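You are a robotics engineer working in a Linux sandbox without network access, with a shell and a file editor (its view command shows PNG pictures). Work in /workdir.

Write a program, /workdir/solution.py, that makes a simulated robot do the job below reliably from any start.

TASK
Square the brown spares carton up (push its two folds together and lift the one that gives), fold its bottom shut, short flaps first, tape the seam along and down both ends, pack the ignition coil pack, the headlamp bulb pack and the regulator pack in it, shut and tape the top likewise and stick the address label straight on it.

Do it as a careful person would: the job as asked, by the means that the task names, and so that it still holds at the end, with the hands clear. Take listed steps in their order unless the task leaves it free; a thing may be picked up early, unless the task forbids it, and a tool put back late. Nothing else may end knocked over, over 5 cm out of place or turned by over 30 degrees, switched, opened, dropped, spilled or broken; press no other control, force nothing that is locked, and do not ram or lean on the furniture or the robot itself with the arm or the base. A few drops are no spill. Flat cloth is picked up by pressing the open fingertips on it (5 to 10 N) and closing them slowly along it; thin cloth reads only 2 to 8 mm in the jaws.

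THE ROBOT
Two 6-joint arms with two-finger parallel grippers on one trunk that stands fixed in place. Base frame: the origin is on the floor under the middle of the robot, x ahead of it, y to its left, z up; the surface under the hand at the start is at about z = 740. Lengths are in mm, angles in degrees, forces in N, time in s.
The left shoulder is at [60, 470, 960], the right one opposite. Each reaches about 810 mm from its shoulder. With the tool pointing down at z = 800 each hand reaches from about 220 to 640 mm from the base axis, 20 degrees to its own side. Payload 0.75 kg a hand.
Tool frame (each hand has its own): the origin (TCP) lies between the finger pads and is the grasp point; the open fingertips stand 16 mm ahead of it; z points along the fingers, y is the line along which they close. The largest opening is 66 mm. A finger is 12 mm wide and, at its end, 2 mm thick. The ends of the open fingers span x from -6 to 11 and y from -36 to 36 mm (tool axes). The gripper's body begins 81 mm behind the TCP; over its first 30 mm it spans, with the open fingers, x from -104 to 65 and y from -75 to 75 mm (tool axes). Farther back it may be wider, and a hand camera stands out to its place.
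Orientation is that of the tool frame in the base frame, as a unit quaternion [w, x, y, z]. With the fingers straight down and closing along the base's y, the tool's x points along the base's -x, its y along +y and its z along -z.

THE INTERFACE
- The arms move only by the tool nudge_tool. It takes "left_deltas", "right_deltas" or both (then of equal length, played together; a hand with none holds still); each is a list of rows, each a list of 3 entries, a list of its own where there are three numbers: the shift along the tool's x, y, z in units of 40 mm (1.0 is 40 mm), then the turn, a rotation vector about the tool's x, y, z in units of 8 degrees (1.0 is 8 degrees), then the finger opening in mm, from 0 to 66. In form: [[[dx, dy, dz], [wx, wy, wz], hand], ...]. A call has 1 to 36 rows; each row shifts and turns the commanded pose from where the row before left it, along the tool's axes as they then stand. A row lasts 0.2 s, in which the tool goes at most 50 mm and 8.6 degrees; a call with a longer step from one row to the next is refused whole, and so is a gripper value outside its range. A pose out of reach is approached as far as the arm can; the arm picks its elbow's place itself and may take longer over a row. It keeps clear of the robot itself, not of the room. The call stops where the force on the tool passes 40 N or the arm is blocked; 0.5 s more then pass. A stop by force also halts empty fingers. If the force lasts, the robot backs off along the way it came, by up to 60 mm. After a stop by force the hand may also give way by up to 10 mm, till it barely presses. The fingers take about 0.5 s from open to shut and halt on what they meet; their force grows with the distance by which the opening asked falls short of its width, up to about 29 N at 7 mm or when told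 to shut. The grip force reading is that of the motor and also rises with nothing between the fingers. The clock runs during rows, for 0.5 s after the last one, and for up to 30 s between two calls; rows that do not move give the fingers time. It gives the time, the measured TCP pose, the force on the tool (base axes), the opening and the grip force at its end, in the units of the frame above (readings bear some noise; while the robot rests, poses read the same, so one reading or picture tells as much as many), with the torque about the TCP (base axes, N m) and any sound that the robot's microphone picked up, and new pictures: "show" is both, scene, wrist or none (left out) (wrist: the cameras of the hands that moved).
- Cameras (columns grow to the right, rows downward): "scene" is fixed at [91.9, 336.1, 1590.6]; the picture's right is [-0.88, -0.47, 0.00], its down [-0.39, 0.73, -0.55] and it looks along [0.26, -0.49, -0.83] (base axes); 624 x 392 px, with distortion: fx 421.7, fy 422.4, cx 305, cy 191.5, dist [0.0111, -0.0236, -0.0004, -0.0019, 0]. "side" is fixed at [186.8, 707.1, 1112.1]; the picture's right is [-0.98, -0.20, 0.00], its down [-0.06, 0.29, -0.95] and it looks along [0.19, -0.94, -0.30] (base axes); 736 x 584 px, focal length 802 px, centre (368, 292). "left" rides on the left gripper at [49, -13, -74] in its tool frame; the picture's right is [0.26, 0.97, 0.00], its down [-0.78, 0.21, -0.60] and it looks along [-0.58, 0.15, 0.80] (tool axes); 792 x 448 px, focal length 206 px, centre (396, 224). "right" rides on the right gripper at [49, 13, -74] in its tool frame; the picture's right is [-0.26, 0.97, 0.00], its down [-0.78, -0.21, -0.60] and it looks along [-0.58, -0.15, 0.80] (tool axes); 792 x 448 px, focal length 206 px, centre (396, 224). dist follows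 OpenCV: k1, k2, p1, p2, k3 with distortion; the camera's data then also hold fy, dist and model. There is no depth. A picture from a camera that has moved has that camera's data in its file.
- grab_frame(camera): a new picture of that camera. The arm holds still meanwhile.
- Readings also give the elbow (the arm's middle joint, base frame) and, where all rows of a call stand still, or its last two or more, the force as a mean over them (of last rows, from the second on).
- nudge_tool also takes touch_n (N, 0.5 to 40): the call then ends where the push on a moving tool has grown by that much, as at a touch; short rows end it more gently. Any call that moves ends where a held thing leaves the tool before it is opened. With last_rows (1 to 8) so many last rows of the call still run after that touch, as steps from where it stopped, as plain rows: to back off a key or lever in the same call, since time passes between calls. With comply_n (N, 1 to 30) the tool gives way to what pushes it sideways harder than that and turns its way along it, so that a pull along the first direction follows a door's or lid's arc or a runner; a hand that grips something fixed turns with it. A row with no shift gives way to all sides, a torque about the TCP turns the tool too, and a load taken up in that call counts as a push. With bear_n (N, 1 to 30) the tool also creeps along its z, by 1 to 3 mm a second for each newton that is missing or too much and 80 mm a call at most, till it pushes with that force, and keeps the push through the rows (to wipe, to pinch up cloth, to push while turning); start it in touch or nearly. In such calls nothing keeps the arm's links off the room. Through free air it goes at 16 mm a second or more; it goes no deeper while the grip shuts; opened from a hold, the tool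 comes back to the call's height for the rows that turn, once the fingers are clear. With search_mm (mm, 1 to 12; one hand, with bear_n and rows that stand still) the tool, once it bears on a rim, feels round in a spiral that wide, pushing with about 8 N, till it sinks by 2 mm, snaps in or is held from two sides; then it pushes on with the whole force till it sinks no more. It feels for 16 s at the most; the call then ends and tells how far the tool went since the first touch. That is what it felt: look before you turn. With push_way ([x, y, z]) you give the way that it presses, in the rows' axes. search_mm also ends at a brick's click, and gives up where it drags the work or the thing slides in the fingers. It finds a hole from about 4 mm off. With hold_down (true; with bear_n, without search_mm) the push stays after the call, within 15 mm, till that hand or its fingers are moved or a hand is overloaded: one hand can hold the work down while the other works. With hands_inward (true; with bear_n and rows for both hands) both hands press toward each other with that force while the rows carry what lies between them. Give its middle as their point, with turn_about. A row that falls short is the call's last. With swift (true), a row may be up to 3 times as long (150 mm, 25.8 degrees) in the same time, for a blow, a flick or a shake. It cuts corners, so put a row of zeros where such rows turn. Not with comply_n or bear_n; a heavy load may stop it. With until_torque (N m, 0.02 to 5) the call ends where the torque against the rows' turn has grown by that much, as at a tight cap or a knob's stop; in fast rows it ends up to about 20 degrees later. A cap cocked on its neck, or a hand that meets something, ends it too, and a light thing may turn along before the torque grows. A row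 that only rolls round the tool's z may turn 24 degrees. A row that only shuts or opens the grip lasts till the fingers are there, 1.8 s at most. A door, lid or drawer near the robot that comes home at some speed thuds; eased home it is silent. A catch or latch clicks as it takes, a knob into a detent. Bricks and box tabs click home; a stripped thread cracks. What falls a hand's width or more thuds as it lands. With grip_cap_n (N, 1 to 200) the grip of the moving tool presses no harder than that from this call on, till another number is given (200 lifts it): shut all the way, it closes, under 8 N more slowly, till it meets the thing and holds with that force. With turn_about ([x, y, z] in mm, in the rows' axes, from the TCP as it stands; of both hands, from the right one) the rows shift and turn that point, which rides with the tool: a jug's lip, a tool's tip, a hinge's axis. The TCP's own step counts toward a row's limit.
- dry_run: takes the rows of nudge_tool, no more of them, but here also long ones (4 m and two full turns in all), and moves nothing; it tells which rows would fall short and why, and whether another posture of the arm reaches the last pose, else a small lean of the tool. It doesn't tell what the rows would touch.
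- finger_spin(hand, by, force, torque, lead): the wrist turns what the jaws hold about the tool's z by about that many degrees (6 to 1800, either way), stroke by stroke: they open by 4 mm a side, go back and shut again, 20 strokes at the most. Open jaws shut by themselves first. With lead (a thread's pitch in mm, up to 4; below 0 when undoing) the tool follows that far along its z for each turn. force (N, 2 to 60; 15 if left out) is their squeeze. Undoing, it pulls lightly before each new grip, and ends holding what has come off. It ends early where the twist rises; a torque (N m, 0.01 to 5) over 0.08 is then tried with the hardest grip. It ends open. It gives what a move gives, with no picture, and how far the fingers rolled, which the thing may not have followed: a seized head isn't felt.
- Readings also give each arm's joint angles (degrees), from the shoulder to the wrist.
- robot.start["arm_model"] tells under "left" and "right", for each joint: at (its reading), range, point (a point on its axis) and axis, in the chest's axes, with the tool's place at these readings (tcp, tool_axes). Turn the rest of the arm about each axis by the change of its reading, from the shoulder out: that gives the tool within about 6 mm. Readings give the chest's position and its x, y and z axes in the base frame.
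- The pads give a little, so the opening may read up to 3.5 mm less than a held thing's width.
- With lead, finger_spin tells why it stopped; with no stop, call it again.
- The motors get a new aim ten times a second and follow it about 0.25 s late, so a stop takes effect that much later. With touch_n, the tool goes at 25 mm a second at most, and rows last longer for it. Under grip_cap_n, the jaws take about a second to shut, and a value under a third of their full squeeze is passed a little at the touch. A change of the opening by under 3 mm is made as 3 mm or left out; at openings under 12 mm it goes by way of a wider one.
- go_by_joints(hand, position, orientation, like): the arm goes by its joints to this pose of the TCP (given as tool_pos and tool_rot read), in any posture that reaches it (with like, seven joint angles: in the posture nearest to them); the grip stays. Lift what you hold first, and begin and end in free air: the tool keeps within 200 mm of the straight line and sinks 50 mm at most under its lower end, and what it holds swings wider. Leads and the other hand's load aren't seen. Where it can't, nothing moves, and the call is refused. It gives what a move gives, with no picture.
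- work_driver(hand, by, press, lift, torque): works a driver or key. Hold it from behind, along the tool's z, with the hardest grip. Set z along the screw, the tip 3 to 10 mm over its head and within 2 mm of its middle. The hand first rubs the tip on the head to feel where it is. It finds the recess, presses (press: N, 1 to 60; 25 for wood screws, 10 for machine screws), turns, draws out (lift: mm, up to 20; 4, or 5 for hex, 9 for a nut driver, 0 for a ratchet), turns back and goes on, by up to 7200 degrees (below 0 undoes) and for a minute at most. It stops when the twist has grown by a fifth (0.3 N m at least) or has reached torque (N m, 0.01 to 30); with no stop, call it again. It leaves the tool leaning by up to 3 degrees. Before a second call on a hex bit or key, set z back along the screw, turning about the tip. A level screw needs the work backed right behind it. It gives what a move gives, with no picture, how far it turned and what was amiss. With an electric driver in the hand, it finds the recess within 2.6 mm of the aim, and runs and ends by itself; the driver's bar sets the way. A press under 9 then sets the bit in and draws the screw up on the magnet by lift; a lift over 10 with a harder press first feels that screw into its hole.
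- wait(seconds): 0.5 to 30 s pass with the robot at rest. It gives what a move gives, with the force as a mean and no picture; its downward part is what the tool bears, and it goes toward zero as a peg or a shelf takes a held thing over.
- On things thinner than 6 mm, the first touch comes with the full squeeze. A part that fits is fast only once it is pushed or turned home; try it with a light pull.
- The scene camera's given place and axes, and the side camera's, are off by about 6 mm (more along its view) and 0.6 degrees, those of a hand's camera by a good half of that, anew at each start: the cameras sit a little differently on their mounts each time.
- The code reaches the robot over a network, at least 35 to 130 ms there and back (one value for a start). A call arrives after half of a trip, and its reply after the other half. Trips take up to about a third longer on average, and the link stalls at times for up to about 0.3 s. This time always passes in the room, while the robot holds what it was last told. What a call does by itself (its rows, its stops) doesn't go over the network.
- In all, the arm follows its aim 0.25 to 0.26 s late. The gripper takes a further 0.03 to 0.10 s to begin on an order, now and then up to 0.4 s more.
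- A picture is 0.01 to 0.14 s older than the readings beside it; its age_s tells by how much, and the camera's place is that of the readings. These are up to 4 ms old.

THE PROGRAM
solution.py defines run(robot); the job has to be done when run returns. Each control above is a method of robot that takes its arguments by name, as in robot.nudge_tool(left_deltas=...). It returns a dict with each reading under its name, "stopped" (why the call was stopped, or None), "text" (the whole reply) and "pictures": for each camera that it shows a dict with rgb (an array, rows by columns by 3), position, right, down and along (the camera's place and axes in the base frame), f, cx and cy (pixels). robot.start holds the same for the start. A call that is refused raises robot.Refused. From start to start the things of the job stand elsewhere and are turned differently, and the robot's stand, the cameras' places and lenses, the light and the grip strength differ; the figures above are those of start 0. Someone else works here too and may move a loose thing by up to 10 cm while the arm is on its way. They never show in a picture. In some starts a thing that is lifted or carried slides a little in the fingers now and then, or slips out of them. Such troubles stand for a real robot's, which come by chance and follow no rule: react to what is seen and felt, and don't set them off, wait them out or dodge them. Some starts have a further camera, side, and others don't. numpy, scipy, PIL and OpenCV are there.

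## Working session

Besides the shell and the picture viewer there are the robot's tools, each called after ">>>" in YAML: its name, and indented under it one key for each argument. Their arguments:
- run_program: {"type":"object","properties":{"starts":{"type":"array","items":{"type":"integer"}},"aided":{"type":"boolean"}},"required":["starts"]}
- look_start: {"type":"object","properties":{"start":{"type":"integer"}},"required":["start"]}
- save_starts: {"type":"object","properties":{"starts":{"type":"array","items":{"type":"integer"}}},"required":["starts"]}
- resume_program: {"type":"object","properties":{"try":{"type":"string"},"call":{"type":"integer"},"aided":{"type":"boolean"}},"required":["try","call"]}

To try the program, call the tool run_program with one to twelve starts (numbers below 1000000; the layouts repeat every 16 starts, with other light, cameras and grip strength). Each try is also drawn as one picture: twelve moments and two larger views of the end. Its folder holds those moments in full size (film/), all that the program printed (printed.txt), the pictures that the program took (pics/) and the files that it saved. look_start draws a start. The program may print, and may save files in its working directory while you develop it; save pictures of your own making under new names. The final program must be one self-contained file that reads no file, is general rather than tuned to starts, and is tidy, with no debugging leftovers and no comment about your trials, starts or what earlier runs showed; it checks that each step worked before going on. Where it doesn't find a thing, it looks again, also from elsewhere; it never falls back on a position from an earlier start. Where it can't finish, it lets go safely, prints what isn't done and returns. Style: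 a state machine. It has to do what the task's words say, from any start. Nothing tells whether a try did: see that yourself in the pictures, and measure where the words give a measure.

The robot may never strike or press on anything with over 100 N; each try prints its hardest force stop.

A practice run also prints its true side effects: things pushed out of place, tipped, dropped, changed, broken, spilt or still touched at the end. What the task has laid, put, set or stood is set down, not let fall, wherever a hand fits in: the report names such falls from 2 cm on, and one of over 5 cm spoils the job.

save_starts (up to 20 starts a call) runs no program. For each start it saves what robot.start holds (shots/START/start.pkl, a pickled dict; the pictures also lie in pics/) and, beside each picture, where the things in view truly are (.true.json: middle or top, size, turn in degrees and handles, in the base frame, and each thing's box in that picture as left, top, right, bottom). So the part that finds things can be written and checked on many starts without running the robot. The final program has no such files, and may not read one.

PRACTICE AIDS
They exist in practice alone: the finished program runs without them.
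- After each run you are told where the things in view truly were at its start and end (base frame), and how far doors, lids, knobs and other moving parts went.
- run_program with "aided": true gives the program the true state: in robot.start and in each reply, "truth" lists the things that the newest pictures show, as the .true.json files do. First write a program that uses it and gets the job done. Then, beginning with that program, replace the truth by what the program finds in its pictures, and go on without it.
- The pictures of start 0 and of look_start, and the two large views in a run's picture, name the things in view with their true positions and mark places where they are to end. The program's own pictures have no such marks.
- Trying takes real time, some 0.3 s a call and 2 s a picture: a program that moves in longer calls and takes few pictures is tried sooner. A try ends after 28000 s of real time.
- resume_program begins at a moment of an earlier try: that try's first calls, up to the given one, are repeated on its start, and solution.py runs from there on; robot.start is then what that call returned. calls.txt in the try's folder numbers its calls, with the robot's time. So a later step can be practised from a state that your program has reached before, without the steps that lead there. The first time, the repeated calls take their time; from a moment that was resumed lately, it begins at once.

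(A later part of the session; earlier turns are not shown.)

```bash
cd /workdir && wc -l src/*.py final.py
```

```text
   121 src/arms.py
   133 src/arms0.py
    36 src/base0.py
    80 src/dev.py
     3 src/devlog.py
     7 src/head.py
    73 src/j1.py
   138 src/j2.py
   156 src/j3.py
   116 src/j4.py
    43 src/j5.py
   143 src/j6.py
    46 src/j7.py
    54 src/j9.py
    49 src/kin.py
   262 src/see.py
  2685 final.py
  4145 total
```

```bash
cd /workdir && cat src/j3.py
```

```text
HEIGHT={'bottom':866.,'top':792.3}; UPRIGHT,FOLDED,TENTED,CREASED=18,28,40,72
def standing(end):
    """Maker of the carton with that end up: x, y, yaw, the walls' angle and the four upper flaps' angles."""
    return lambda x:carton(x[3],x[4:8],[0 if end=='bottom' else 90]*4).placed(V(x[0],x[1],HEIGHT[end]),rz(np.radians(x[2])))
def footprint(x): return upright(block((227,157,5),CARD),TABLE)(x).edges()
def flap_point(angle,radius,off):
    """Inward and upward from its crease: a point just outside a flap; and the way into its face."""
    t=np.radians(angle); return radius*np.sin(t)-off*np.cos(t),radius*np.cos(t)+off*np.sin(t),V(np.cos(t),-np.sin(t))
class Rim:
    """The upper end of the standing carton; along runs to its far right end, across to its far left side."""
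    def __init__(s,x,end):
        s.c=V(x[0],x[1],HEIGHT[end]+50.5); s.yaw=x[2]; s.along=heading(x[2]); s.across=np.cross(Z,s.along); s.askew=end=='bottom' and x[6:].max()<CREASED
        s.splay=dict(zip(SIDE,np.maximum(0,-x[4:6])*1.3))
    def at(s,along,across,up): return s.c+s.along*along+s.across*across+Z*up
    def on_short(s,hand,inward,up,way=(0,0)):
        """While the tube is askew, one finger goes ahead outside its sharp corner and keeps it from folding up."""
        d=s.along*SIDE[hand]; p=s.at(0,0,up-3.5)+d*(inward-111.7); R=tilted(d,*((55,180) if hand=='left' else (np.interp(up,(55,105),(30,16)),0)))
        if s.askew:
            out=np.cross(d,Z); T=turn(Z,np.interp(inward,(10,32),(11,0))); p=p+out*np.interp(inward,(-13,-4),(23+s.splay[hand],14.5))+T@out*33; R=T@R
        return tip(p,R)+(66,d*way[0]+Z*way[1])
    def fold_short(s,hand):
        points=[flap_point(a,50,5) for a in np.linspace(0,88,14)]
        return [s.on_short(hand,i,u,way*min(4,1+k*.3)) for k,(i,u,way) in enumerate(points)]
    def back_short(s,hand):
        """A hand's waypoints for backing its end wall while the other hand folds."""
        return [s.on_short(hand,-4,-8,(min(4,1+k*.3),-1)) for k in range(14)]
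    def astride(s,end,up,gap=46,clear=1,push=0):
        """The right hand astride an end wall: its inner finger on the short flap, its outer one that far clear of the wall."""
        return tip(s.at(end*(113.5+clear-gap/2),10,up-3.5),tilted(s.across,8))+(gap,-Z*push)
    def on_wall(s,side,up,lean=0,push=0):
        """The right hand astride the middle of a long wall and its flap."""
        return tip(s.at(0,side*76.8,up),frame(-Z-s.across*side*np.radians(lean),s.along))+(None,-Z*push)
    def on_long(s,hand,inward,up,way=(0,0)):
        d=-s.across*SIDE[hand]; p=s.at(-50,0,up)+d*(inward-76.8)
        if hand=='right': return tip(p,tilted(d,28))+(66,d*way[0]+Z*way[1])
        R=tilted(heading(s.yaw-32),56); return tip(p-R[:,1]*33*np.sign(R[:,1]@d),R)+(66,d*way[0]+Z*way[1])
    def fold_long(s,hand,angle,push):
        inward,up,way=flap_point(angle,np.interp(angle,(0,45),(62,57)),5+angle/18); return s.on_long(hand,inward,up,way*push*min(1,.2+angle/15))
    def back_long(s,hand,angle,push):
        """Waypoint of a hand that backs its long wall while the other hand folds."""
        return s.on_long(hand,-4,-8,(push*min(1,.2+angle/15)*np.cos(np.radians(angle)),-1))
    def on_both(s,angle,push=0,up=0):
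        """The left hand with one finger on each long flap, near their end."""
        inward,high,_=flap_point(angle,60,3.5); return tip(s.at(-80,0,high+up+4),tilted(s.along,45))+(min(66,2*(76.8-inward)),-Z*push)
    def beside_seam(s,up,push=0):
        """The left hand on the far flap, clear of the tape."""
        return tip(s.at(-45,52,up+11),tilted(heading(s.yaw-45),55))+(0,-Z*push)
class Folding:
    """Shutting the flaps of the end that is up."""
    def work_place(s):
        """Where both hands reach the carton all round, clear of the board; or aside, to make room round a pack."""
        x=WORK[s.end].copy(); board=BOARD(s.places['board']); gun=THINGS['gun'](s.places['gun'])
        while x[1]>-250 and board.distance(footprint(x))<8: x[:2]-=(1.5,5)
        while s.aside and x[1]>-255 and gun.distance(footprint(x))>20: x[1]-=5
        return x
    def place_box(s):
        """Slide and turn the tube, still pinched, to the place of work."""
        A=s.arms; x=s.places['box']; goal=np.r_[s.work_place(),x[3:]]; p,R=A.goal['right']; p=p+R[:,2]*16; c=V(x[0],x[1],p[2]); path=[]
        for k in np.linspace(0,1,14)[1:]:
            T=rz(np.radians(goal[2]-x[2])*k); path.append(tip(c+V(*(goal-x)[:2],0)*k+T@(p-c),T@R))
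        A.path('right',path,free=()); A.grip('right',30,200); A.path('right',[(A.goal['right'][0]+Z*110,)],20)
        x[:3]=goal[:3]; return s.then
    def find_box(s,flaps=1.,variants=({},)):
        """Look for the standing carton; each variant is a guess at some of its angles."""
        x=s.places['box']; top=HEIGHT[s.end]+50; guesses=[V(*[v.get(i,a) for i,a in enumerate(x)]) for v in variants]
        s.places['box']=x=s.locate('carton',standing(s.end),guesses,(8,8,5,4,*[flaps]*4),('scene',*SIDE),V(x[0],x[1],top),top+100); return Rim(x,s.end)
    def spread(s):
        """Pinch a long wall through its flap and lean outward, so that this flap is out of the short flaps' way."""
        A=s.arms; h='right'
        for side in(1,-1) if s.failed=='short_flaps' else(1,):
            rim=s.hover_over_wall(side); s.pinch_wall(rim,side,10)
            A.path(h,[rim.on_wall(side,0,0,3),rim.on_wall(side,0,7,3),rim.on_wall(side,0,7,3)],turn=2,free=()); s.tell('r0',('scene','side'))
            A.path(h,[rim.on_wall(side,0,3)],turn=2,free=()); A.grip(h,30,200); A.path(h,[rim.on_wall(side,110,3)],20); s.tell()
        return 'short_flaps'
    def hover_over_wall(s,side):
        A=s.arms; rim=Rim(s.places['box'],s.end)
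        for _ in range(3):
            A.play({'right':A.over('right',*rim.on_wall(side,120)[:2],rim.c[2]+95,50),'left':A.over('left',*vantage('left',rim.c,430),rim.c[2]+95,66)})
            old,rim=rim,s.find_box(3); s.tell('f4',('scene','side'))
            if norm(rim.c-old.c)<25: return rim
        raise Trouble('the carton does not keep still')
    def pinch_wall(s,rim,side,force):
        A=s.arms; A.path('right',[rim.on_wall(side,95)]); A.path('right',[rim.on_wall(side,0)],15); A.grip('right',0,force); s.tell()
        if not 1<A.opening('right')<8: raise Trouble('the wall is not in the fingers')
    def shift_box(s):
        side=-1 if s.places['box'][4]<UPRIGHT else 1; s.pinch_wall(s.hover_over_wall(side),side,20); return 'place_box'
    def misplaced(s,most_turn):
        off=s.places['box'][:3]-s.work_place(); return norm(off[:2])>32 or abs(off[2])>most_turn
    def next_fold(s):
        angles=s.places['box'][6:]
        return 'crease_short' if ((angles>FOLDED)&(angles<CREASED)).any() else 'short_flaps' if angles.min()<CREASED else 'long_flaps'
    def find_short_flaps(s,walls,angles):
        """Look for the carton, trying these angles for its walls and for each short flap that is not yet creased."""
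        left,right=[(a,) if a>CREASED else angles for a in s.places['box'][6:]]
        return s.find_box(2+len(angles),[{3:wall,6:a,7:b} for wall in walls for a in left for b in right])
    def short_flaps(s):
        """Fold both short flaps at once, so that the two pushes cancel; a hand whose flap is done backs its wall instead."""
        A=s.arms; rim=Rim(s.places['box'],s.end); old=rim.c; s.then='short_flaps'; again=s.failures['short_flaps']
        if s.misplaced(7): return 'shift_box'
        A.play({h:A.over(h,*rim.on_short(h,-45,108)[:2],rim.c[2]+92,66) for h in SIDE})
        rim=s.find_short_flaps((74,82,90) if rim.askew else(90,),(5,25,44) if again else(0,)); s.tell()
        if norm(rim.c-old)>25 or s.misplaced(7) or s.next_fold()!='short_flaps': return s.next_fold()
        folded=dict(zip(SIDE,s.places['box'][6:]>CREASED)); ways={h:rim.back_short(h) if folded[h] else rim.fold_short(h) for h in SIDE}; up={h:-8 if folded[h] else 50 for h in SIDE}
        A.both(*[[rim.on_short(h,-42,up[h])] for h in SIDE]); A.both(*[[rim.on_short(h,-26,up[h])] for h in SIDE])
        A.both(*[[rim.on_short(h,-13,up[h])]+ways[h][:4] for h in SIDE],5,free=())
        for stage in(slice(4,6),slice(6,9),slice(9,None)):
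            s.tell('s%d'%stage.start,('scene','side','left'))
            lag=(A.error('right')-A.error('left'))@rim.along
            if lag>36: raise Trouble('the short flaps do not give')
            if lag<3 and not again: raise Trouble('the short flaps were missed')
            A.both(*[ways[h][stage] for h in SIDE],free=())
        s.tell('sh',('scene','side','left'))
        back=lambda h:[(-8,-8),(-30,0),(-45,50)] if folded[h] else[flap_point(a,50,5)[:2] for a in(70,45)]+[(-10,75)]
        A.both(*[[rim.on_short(h,*w) for w in back(h)+[(-45,108)]] for h in SIDE],15,free=())
        slid=(s.find_short_flaps((87,),(44,8)).c-rim.c)@rim.along; s.tell()
        s.places['box'][6:]=[96 if folded[h] else 8 if slid*SIDE[h]>25 else 44 for h in SIDE]
        if s.places['box'][6:].min()<FOLDED: raise Trouble('the carton slid away from a short flap')
        return 'crease_short'
    def crease_short(s):
        """Pinch a short flap against its wall, so that it springs back only to level."""
        A=s.arms; h='right'; end=1 if FOLDED<s.places['box'][7]<CREASED else -1; rim=Rim(s.places['box'],s.end); old=rim.c; at=lambda *w:rim.astride(end,*w); clear=11+3*(s.failures['crease_short']%3)
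        A.play({h:A.over(h,*at(90,46,clear)[:2],rim.c[2]+85,46),'left':A.over('left',*vantage('left',rim.c,430),rim.c[2]+100)})
        rim=s.find_box(3,[{3:82},{3:90}]); s.tell()
        if norm(rim.c-old)>25: return 'crease_short'
        A.approach(right=[at(70,46,clear),at(48,46,clear)])
        for way in([at(-6,46,clear,3),at(-18,46,clear,3)],[at(-22,46,2,3),at(-34,46,1,3)]):
            A.path(h,way,6,free=()); s.tell()
            if A.error(h)[2]>11: raise Trouble('the fingers do not get down beside the end wall')
        with suppress(Dropped): A.path(h,[at(-34,gap,1,1) for gap in range(41,10,-5)],free=())
        A.grip(h,0,20); layers=A.opening(h)/3.5; s.tell(f'd{end}',('scene','side'))
        with suppress(Dropped): A.path(h,[at(-34,gap,1,1) for gap in range(16,47,5)],free=())
        A.path(h,[at(-6,46,3),at(95,46,9)],12,free=()); s.tell()
        s.places['box'][7 if end>0 else 6]=96 if 1.5<layers<3 else 8 if .5<layers<=1.5 else 44
        if not 1.5<layers<3: raise Trouble('the short flap was not pinched')
        return s.next_fold()
    def long_flaps(s):
        """Fold both long flaps at once, or one while the other hand backs its wall; they spring back to a tent."""
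        A=s.arms; rim=Rim(s.places['box'],s.end); s.then='long_flaps'
        if s.misplaced(12) and s.places['box'][4:6].min()<UPRIGHT: return 'shift_box'
        A.play({h:A.over(h,*rim.on_long(h,-35,115)[:2],rim.c[2]+92,66) for h in SIDE}); old=rim.c
        rim=s.find_box(3); s.tell()
        angles=s.places['box'][4:6]; backs=dict(zip(('right','left'),(angles>FOLDED)&(angles.min()<FOLDED)))
        if s.misplaced(5.5) and angles.min()<UPRIGHT: return 'shift_box'
        if norm(rim.c-old)>25: return 'long_flaps'
        for above in(28,0): A.both(*[[rim.on_long(h,-25,above+(-8 if backs[h] else 62))] for h in SIDE])
        push={'left':7,'right':6}; way={h:rim.back_long if backs[h] else rim.fold_long for h in SIDE}
        for angles in((0,6,12,18),(24,30),(36,42),(49,56,63),(70,77,84,92)):
            A.both(*[[way[h](h,a,push[h]) for a in angles] for h in SIDE],free=()); s.tell('lo',('scene','side'))
            for h in SIDE: push[h]=np.clip(push[h]+A.error(h)@rim.across*SIDE[h]/4,5,12)
        back=lambda h:[(-8,-8),(-30,0),(-35,60)] if backs[h] else[flap_point(a,57,8)[:2] for a in(70,45)]+[(5,80)]
        A.both(*[[rim.on_long(h,*w) for w in back(h)+[(-35,115)]] for h in SIDE],15,free=())
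        s.find_box(8,[{4:a,5:b} for a in(48,8) for b in(48,8)]); s.tell()
        if s.places['box'][4:6].min()<TENTED: raise Trouble('a long flap is not folded')
        s.tick(f'folding the {s.end}'); return 'take_gun'
WORK={'bottom':V(366,-182,-45.5),'top':V(380,-180,-46)}
```

```bash
cd /workdir; cat src/j9.py; cat src/j2.py
```

```text
RETRY={**dict.fromkeys(('square','reopen','upend'),'inspect'),**dict.fromkeys(('take_gun','aim_gun','hold_flaps','tape','tape_on','cut','put_gun'),'find_gun'),
       'place_box':'shift_box','short_flaps':'spread','crease_short':'next_fold','pack':'find_pack','stow':'find_pack',
       'lay_label':'press_label','press_label':'check_label'}
class Job(Looking,Erecting,Folding,Taping,Turning,Packing,Labelling):
    """The state machine: each state is a method that gives the name of the next one."""
    def __init__(s,robot):
        s.robot=robot; s.rig=Rig(); s.arms=Arms(robot,s.rig); s.state='survey'; s.failures=Counter(); s.places={}; s.unpacked=[]
        s.eye=s.end=s.failed=s.then=s.gun_rest=s.held=s.skew=None; s.strip_laid=s.aside=False; s.sprung=2; s.taped_twice=set()
        s.todo=['squaring the carton','folding the bottom','taping the bottom','packing','folding the top','taping the top','sticking the label on straight']
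    def tick(s,part):
        if part in s.todo: s.todo.remove(part)
    def let_go(s):
        """Take all push off and back the hands away; what is being carried stays in the hand."""
        A=s.arms; A.both(*[[A.pose(h)+(None,O)] for h in SIDE],free=())
        for h in SIDE:
            if A.laden(h): continue
            if A.gap[h]==0 and A.opening(h)>1: A.grip(h,min(66,A.opening(h)+20),200)
            p,R=A.goal[h]; back=next((d for d in(100,60,30,15) if slack(h,[(p-R[:,2]*d+Z*5,R)])>0),0); A.path(h,[(p-R[:,2]*back+Z*5,R)],15,free=())
    def lay_down(s,hand):
        """Lower a pack until something bears it, and open the hand."""
        A=s.arms
        for _ in range(30):
            A.shift(hand,-Z*8,8,())
            if A.error(hand)[2]>7: break
        A.carry(hand); A.grip(hand,min(66,A.opening(hand)+12),200,2); A.shift(hand,Z*60,15,())
    def recover(s):
        """Get clear after a step has failed, and choose the state that takes the job up again."""
        A=s.arms; s.let_go()
        if s.gun_rest and A.laden('right'): return 'put_gun'
        if s.failed=='stow' and A.laden('right'): return 'stow'
        for h in filter(A.laden,SIDE): s.lay_down(h)
        return RETRY.get(s.failed,s.failed)
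    def finish(s):
        """Put down what is still held, take the hands clear and tell what is not done."""
        with suppress(Trouble,s.robot.Refused):
            if s.todo: s.let_go()
            if s.gun_rest and s.arms.laden('right'): s.put_gun()
            for h in filter(s.arms.laden,SIDE): s.lay_down(h)
            s.park(1000 if s.todo else 900); s.tell('n',('scene','side'))
        print('Not done: '+', '.join(s.todo) if s.todo else 'The job is done.')
    def step(s):
        try: s.state=getattr(s,s.state)()
        except (Trouble,s.robot.Refused) as trouble:
            print(f'{s.state}: {trouble}'); s.failures[s.state]+=1; s.tell('tr%d'%s.failures.total(),('scene','side','left','right'))
            if s.state!='recover': s.failed=s.state
            s.state='recover' if s.failures[s.state]<8 and s.failures.total()<24 else 'finish'
    def work(s):
        for steps in count():
            if not s.state: break
            if steps>200: s.state='finish'
            s.step()
def run(robot):
    Job(robot).work()

def left_at_fold(p,u,lean,push=None,tilt=24):
    """Waypoint at which the shut left fingertips are at p, facing along u and leaning toward the robot."""
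    R=tilted(u,tilt,90)@rv(Y*-lean); return p-R@V(lean*.3,0,16),R,0,push
def right_at_fold(p,u,push=None,tilt=17):
    """Waypoint at which the inner edge of the open right hand's outer fingertip is at p, facing against u."""
    R=tilted(-u,tilt,-90); return p-R@V(0,33*np.sign(R[:,1]@u),16)-Z*min(tilt*1.15,0),R,66,push
def opening_path(left,right,u,slide,lean,force,angles):
    """Both hands' waypoints while the right fold rises; the left fold slides to keep that hand off the packs."""
    out=[],[]
    for a in angles:
        t=np.radians(a); shift=u*np.interp(a,np.maximum((40,80),(angles[0],angles[0]+20)),(0,slide)); near=left+shift; far=right+shift+u*150*(np.cos(t)-1)+Z*(150*np.sin(t)-5)
        push=capped(far-near,min(force,norm(far-near)/(52*np.sin(t))))
        out[0].append(left_at_fold(near,u,lean,push*[1,1,0]-Z,np.interp(a,(40,80),(24,43)))); out[1].append(right_at_fold(far,u,-push))
    return out
def sprung_rise(angle): return 150*(np.sin(np.radians(angle))-np.sin(np.radians(2)))
def folds(x,aside=0):
    u=heading(x[2]); c=V(x[0],x[1],TABLE); return c-u*185+np.cross(u,Z)*aside,c+u*185,u
def squaring_plan(x,things):
    """The room that the hands have for squaring a flat carton at x, and the slide, lean and offset that give it."""
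    plans=[(-50,0,0,0)]
    for lean,aside in((0,0),(20,0),(30,33)):
        left,right,u=folds(x,aside); first=[left_at_fold(left-u*10+Z*2,u,lean),right_at_fold(right+u*15+Z*2,u)]
        for slide in range(70,-1,-10):
            path=opening_path(left+u*8,right,u,slide,lean,9,range(25,96,10))[0]
            if slack('left',path)>4:
                plans.append((min(10,clearance(things,first+path)),slide,lean,aside)); break
    return max(plans,key=lambda plan:plan[0])
def upending_path(x,skew):
    """Poses of a hand that comes in, pinches the upper wall at its near crease and rolls the lying tube onto its far end."""
    u=heading(x[2]); away=np.cross(Z,u); edge=lying(x).C[3]*[1,1,0]+Z*TABLE+away*126; grip=Z*155.3-away*178; roll=[]
    for k in np.linspace(0,1,20):
        T=rv(-u*90*k); t=np.radians(np.interp(k,(.7,1),(15,0))); slide=away*(321.5-edge[0])*min(1,k*2.2)+Z*4*np.sin(np.pi*k)
        roll.append(tip(edge+slide+T@grip,T@turn(Z,skew)@frame(away*np.cos(t)-Z*np.sin(t),u)))
    p,R=roll[0]; return [(p-R[:,2]*120+Z*110,R),(p-R[:,2]*110,R),(p-turn(Z,skew)@away*100+Z*6,R)]+roll
def upending_plan(x):
    """That path, with the hand as nearly straight ahead of the tube as its joints allow."""
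    return max((upending_path(x,skew) for skew in(0,-10,10,-20)),key=lambda path:min(8,slack('right',path)))
class Erecting:
    """From the flat carton to a tube that stands bottom up."""
    def obstacles(s): return sum((THINGS[k](s.places[k]) for k in(*PACKS,'gun')),STAND+upright(FEEDER,TABLE)(s.places['label']))
    def find_flat(s,angle,cameras=('scene',*SIDE)):
        """Place and yaw of the carton, and how far it has sprung open; about that angle is expected."""
        x=s.places['flat']; make=lambda x:lying(np.r_[x[:3]-heading(x[2])*75,x[3]])
        x=s.locate('carton',make,[np.r_[x,angle]],(8,8,5,3 if angle>2 else .1),cameras,V(*x[:2],TABLE),880+sprung_rise(angle))
        s.places['flat']=x[:3]; return x[:3],x[3]
    def squaring_place(s,x):
        """The nearest place and turn of the flat carton at which both hands have room to square it, and that room."""
        things=s.obstacles(); best=(x,-99)
        goals=[V(a,x[1]+b,x[2]+c) for a in range(355,440,10) for b in range(-110,111,10) for c in(0,6,-6,12,-12,18,-18) if c<=0 or x[2]+c<-73]
        for goal in sorted(goals,key=lambda goal:norm((goal-x)*(1,1,6))):
            room=squaring_plan(goal,things)[0]
            if room>7: room=np.mean([squaring_plan(goal+side*d,things)[0] for d in(X*6,Y*6,Z*2) for side in(1,-1)])
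            if room>best[1]: best=goal,room
            if room>9: break
        return best
    def draw_near(s):
        """Draw the flat carton to where it can be squared; it creeps under the fingertips, so look after each stroke."""
        A=s.arms; x=s.places['flat']; things=s.obstacles()
        if x[0]<445 and squaring_plan(x,things)[0]>=7: return 'square'
        goal,room=s.squaring_place(x); print('goal',goal,room)
        def press(x,up,push=O): return tip(V(x[0],x[1],TABLE+9+up),tilted(heading(x[2]+90),0))+(66,push)
        rise=sprung_rise(s.sprung); A.play({'left':A.over('left',*vantage('left',V(*x[:2],TABLE),400),880+rise),'right':A.over('right',*press(x,110+rise)[:2],850+rise,66)})
        seen,_=s.find_flat(s.sprung)
        if norm(seen[:2]-x[:2])>25: return 'draw_near'
        fingers=seen-(goal-seen)*(.2,.2,0); A.path('right',[press(fingers,15+rise)]); A.path('right',[press(fingers,0,-Z*9)],4,free=())
        for _ in range(4):
            way=goal-seen; fingers=fingers+way*(1.05,1.05,1.3); s.places['flat']=seen+way*.75
            A.path('right',[press(fingers,0,capped(way*(1,1,0),3)-Z*9)],10,2,free=()); seen,_=s.find_flat(2,('scene','left')); s.tell()
            if norm((goal-seen)*(1,1,3))<15 and squaring_plan(seen,things)[0]>room-3: break
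        A.path('right',[press(fingers,0,-Z*4),press(fingers,10),press(fingers,110)],10,3,free=()); s.sprung=min(s.sprung,4); return 'square'
    def square(s):
        """Push the two folds together and lift the right one until the carton gives."""
        A=s.arms; x=s.places['flat']; things=s.obstacles(); _,slide,lean,aside=squaring_plan(x,things); left,right,u=folds(x,aside)
        L=lambda p,push=O:left_at_fold(p,u,lean,push); R=lambda p,push=O:right_at_fold(p,u,push)
        A.play({'left':A.over('left',*L(left-u*20+Z*130)[:2],850,66),'right':A.over('right',*R(right+u*15+Z*130)[:2],850,66)})
        seen,angle=s.find_flat(s.sprung); room,slide,lean,aside=squaring_plan(seen,things); left,right,u=folds(seen,aside); print('plan',room,slide,lean,aside)
        if norm(seen[:2]-x[:2])>25 or room<1: return 'draw_near'
        left-=u*10; right+=u*15
        A.grip('left',0); A.both([L(left+Z*60)],[R(right+Z*60)]); A.both([L(left+Z*14)],[R(right+Z*14)],15)
        A.both([L(left+Z*2,-Z*5)],[R(right+Z*2,-Z*5)],3,free=()); s.tell()
        if max(A.error(h)[2] for h in SIDE)>5: raise Trouble('the fingertips do not get down beside the folds')
        left+=Z*(A.error('left')[2]+3)+u*10; right+=Z*(A.error('right')[2]+(9.5,7.5,11)[s.failures['square']%3])-u*15
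        fold=right+Z*sprung_rise(max(2,angle-1)); A.approach(4,left=[L(left-u*10),L(left-u*7)],right=[R(fold+u*15),R(fold+u*8)]); s.tell()
        A.both([L(left+u*2),L(left,u*6-Z*1.5)],[R(fold-u*2),R(fold,-u*6)],3,free=()); s.tell()
        span=lambda:norm(A.goal['right'][0]-R(O)[0]+A.error('right')-left-A.error('left')); flat=span(); raised=right-u*14+Z*58
        if flat<358: raise Trouble('the fingertips missed a fold')
        for force in(14,17,20,23,26):
            A.both([L(left,u*force-Z)],[R(raised,-unit(raised-left)*force)],4,free=()); print('gave',force,flat,flat-span())
            if flat-span()>5: break
        if not 5<flat-span()<30: raise Trouble('the carton does not give')
        s.tell(); return s.open_out(left,right,u,slide,lean,force,28)
    def reopen(s):
        """Take up a carton that has sprung back part of the way."""
        A=s.arms; x=s.places['flat']; room,slide,lean,aside=squaring_plan(x,s.obstacles())
        if room<4 or x[0]>445: return 'draw_near'
        left,right,u=folds(x,aside); left+=Z*5; right+=Z*9.5
        poses=dict(zip(SIDE,opening_path(left,right,u,slide,lean,0,[s.sprung]))); at=lambda h,off,up:(poses[h][0][0]-u*SIDE[h]*off+Z*up,)+poses[h][0][1:3]
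        A.play({h:A.over(h,*at(h,18,130)[:2],930,at(h,0,0)[2]) for h in SIDE}); A.approach(**{h:[at(h,18,50),at(h,18,10),at(h,12,0)] for h in SIDE})
        A.both(*[[at(h,0,0)] for h in SIDE],4,free=()); return s.open_out(left,right,u,slide,lean,9 if s.sprung>25 else 14,s.sprung)
    def open_out(s,left,right,u,slide,lean,force,angle):
        """Raise the right fold on from that angle, then bend the creases far enough for the tube to stay square."""
        A=s.arms; A.both(*opening_path(left,right,u,slide,lean,force,np.linspace(angle,93,28)),free=()); s.tell()
        hinge=right-Z*5+u*(slide-150); c=hinge-u*110
        def bend(a,share):
            t=np.radians(a); p=hinge+150*(u*np.cos(t)+Z*np.sin(t)); tilt=np.interp(a,(94,108,120),(17,1,-10)) if share==1 else -10
            return right_at_fold(p+Z*(tilt<1)*2,u,unit(hinge-u*(50+(a-94)*1.8)-p)*9*share,tilt)
        A.both([(None,None,None,O)],[bend(94,1)],free=()); p=A.goal['left'][0]
        A.path('left',[(p-u*6+Z*12,),(p-u*60+Z*160,),vantage('left',c+Z*75,400)+(66,)],free=()); s.tell()
        A.path('right',[bend(a,1) for a in np.linspace(94,137,18)],free=()); s.tell()
        A.path('right',[bend(a,.3) for a in np.linspace(137,92,14)]+[right_at_fold(hinge+u*20+Z*up,u,O,-10) for up in(165,230)],free=()); s.tell()
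        s.places['tube']=V(c[0],c[1],np.degrees(np.arctan2(u[1],u[0])),83); return 'upend'
    def inspect(s):
        """After a mishap: see whether the carton lies flat, lies open or stands, and go on from there."""
        flat=s.places['flat']; x=V(*flat[:2],0)-heading(flat[2])*50+Z*flat[2]
        views,middle=s.look_round(lambda scene:patch([scene],CARD,250,TABLE+60,(280,600,-450,50)),1000); found=[]
        for make,start in[(lying,V(*x,angle)) for angle in(2,20,40,60,80)]+[(standing('bottom'),V(*middle[:2],x[2],80,0,0,0,0))]:
            best=search(views,make,search(views[:1],make,start,130,10,30,6),15,3,6,3); found.append((*fit(views,make,best,(8,8,5,8,3,3,3,3)[:len(start)],(8,6,4,3)),make))
        x,_,share,make=max(found,key=lambda f:f[2]); print('inspect',[(I(f[0][:4]),round(f[2],2)) for f in found])
        if share<.35: raise Trouble('the carton is not to be seen')
        if make is not lying: s.places['box']=x; s.end='bottom'; s.then='short_flaps'; return 'shift_box'
        s.places['tube']=x; s.places['flat']=x[:3]+heading(x[2])*75; s.sprung=max(2,x[3])
        return 'draw_near' if x[3]<12 else 'reopen' if x[3]<72 else 'upend'
    def find_tube(s):
        x=s.places['tube']; s.places['tube']=x=s.locate('carton',lying,[x],(8,8,5,8),('scene',*SIDE),V(x[0],x[1],820),930); return x
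    def upend(s):
        """Pinch the upper wall through its near flap and roll the tube onto its far end, so that the bottom is up."""
        A=s.arms; h='right'; x=s.places['tube']
        A.play({h:A.over(h,*upending_plan(x)[0],930,66)}); seen=s.find_tube()
        if seen[3]<72: raise Trouble('the carton has not stayed square')
        s.tick('squaring the carton')
        if norm(seen[:2]-x[:2])>25: return 'upend'
        above,behind,level,*roll=upending_plan(seen)
        A.path(h,[above,behind+(50,)]); A.path(h,[level]); A.path(h,roll[:1],15); A.grip(h,0,20); s.tell('u0',('scene','side'))
        if not 1.5<A.opening(h)<8: raise Trouble('the wall is not in the fingers')
        A.play({h:roll},()); A.path(h,[(A.pose(h)[0]+Z*2,)],free=()); s.tell('u1',('scene','side'))
        p,R=A.pose(h); c=p+R[:,2]*16-heading(seen[2]+90)*76.8
        s.places['box']=V(c[0],c[1],seen[2],seen[3],0,0,0,0); s.end='bottom'; s.then='short_flaps'; return 'place_box'
```

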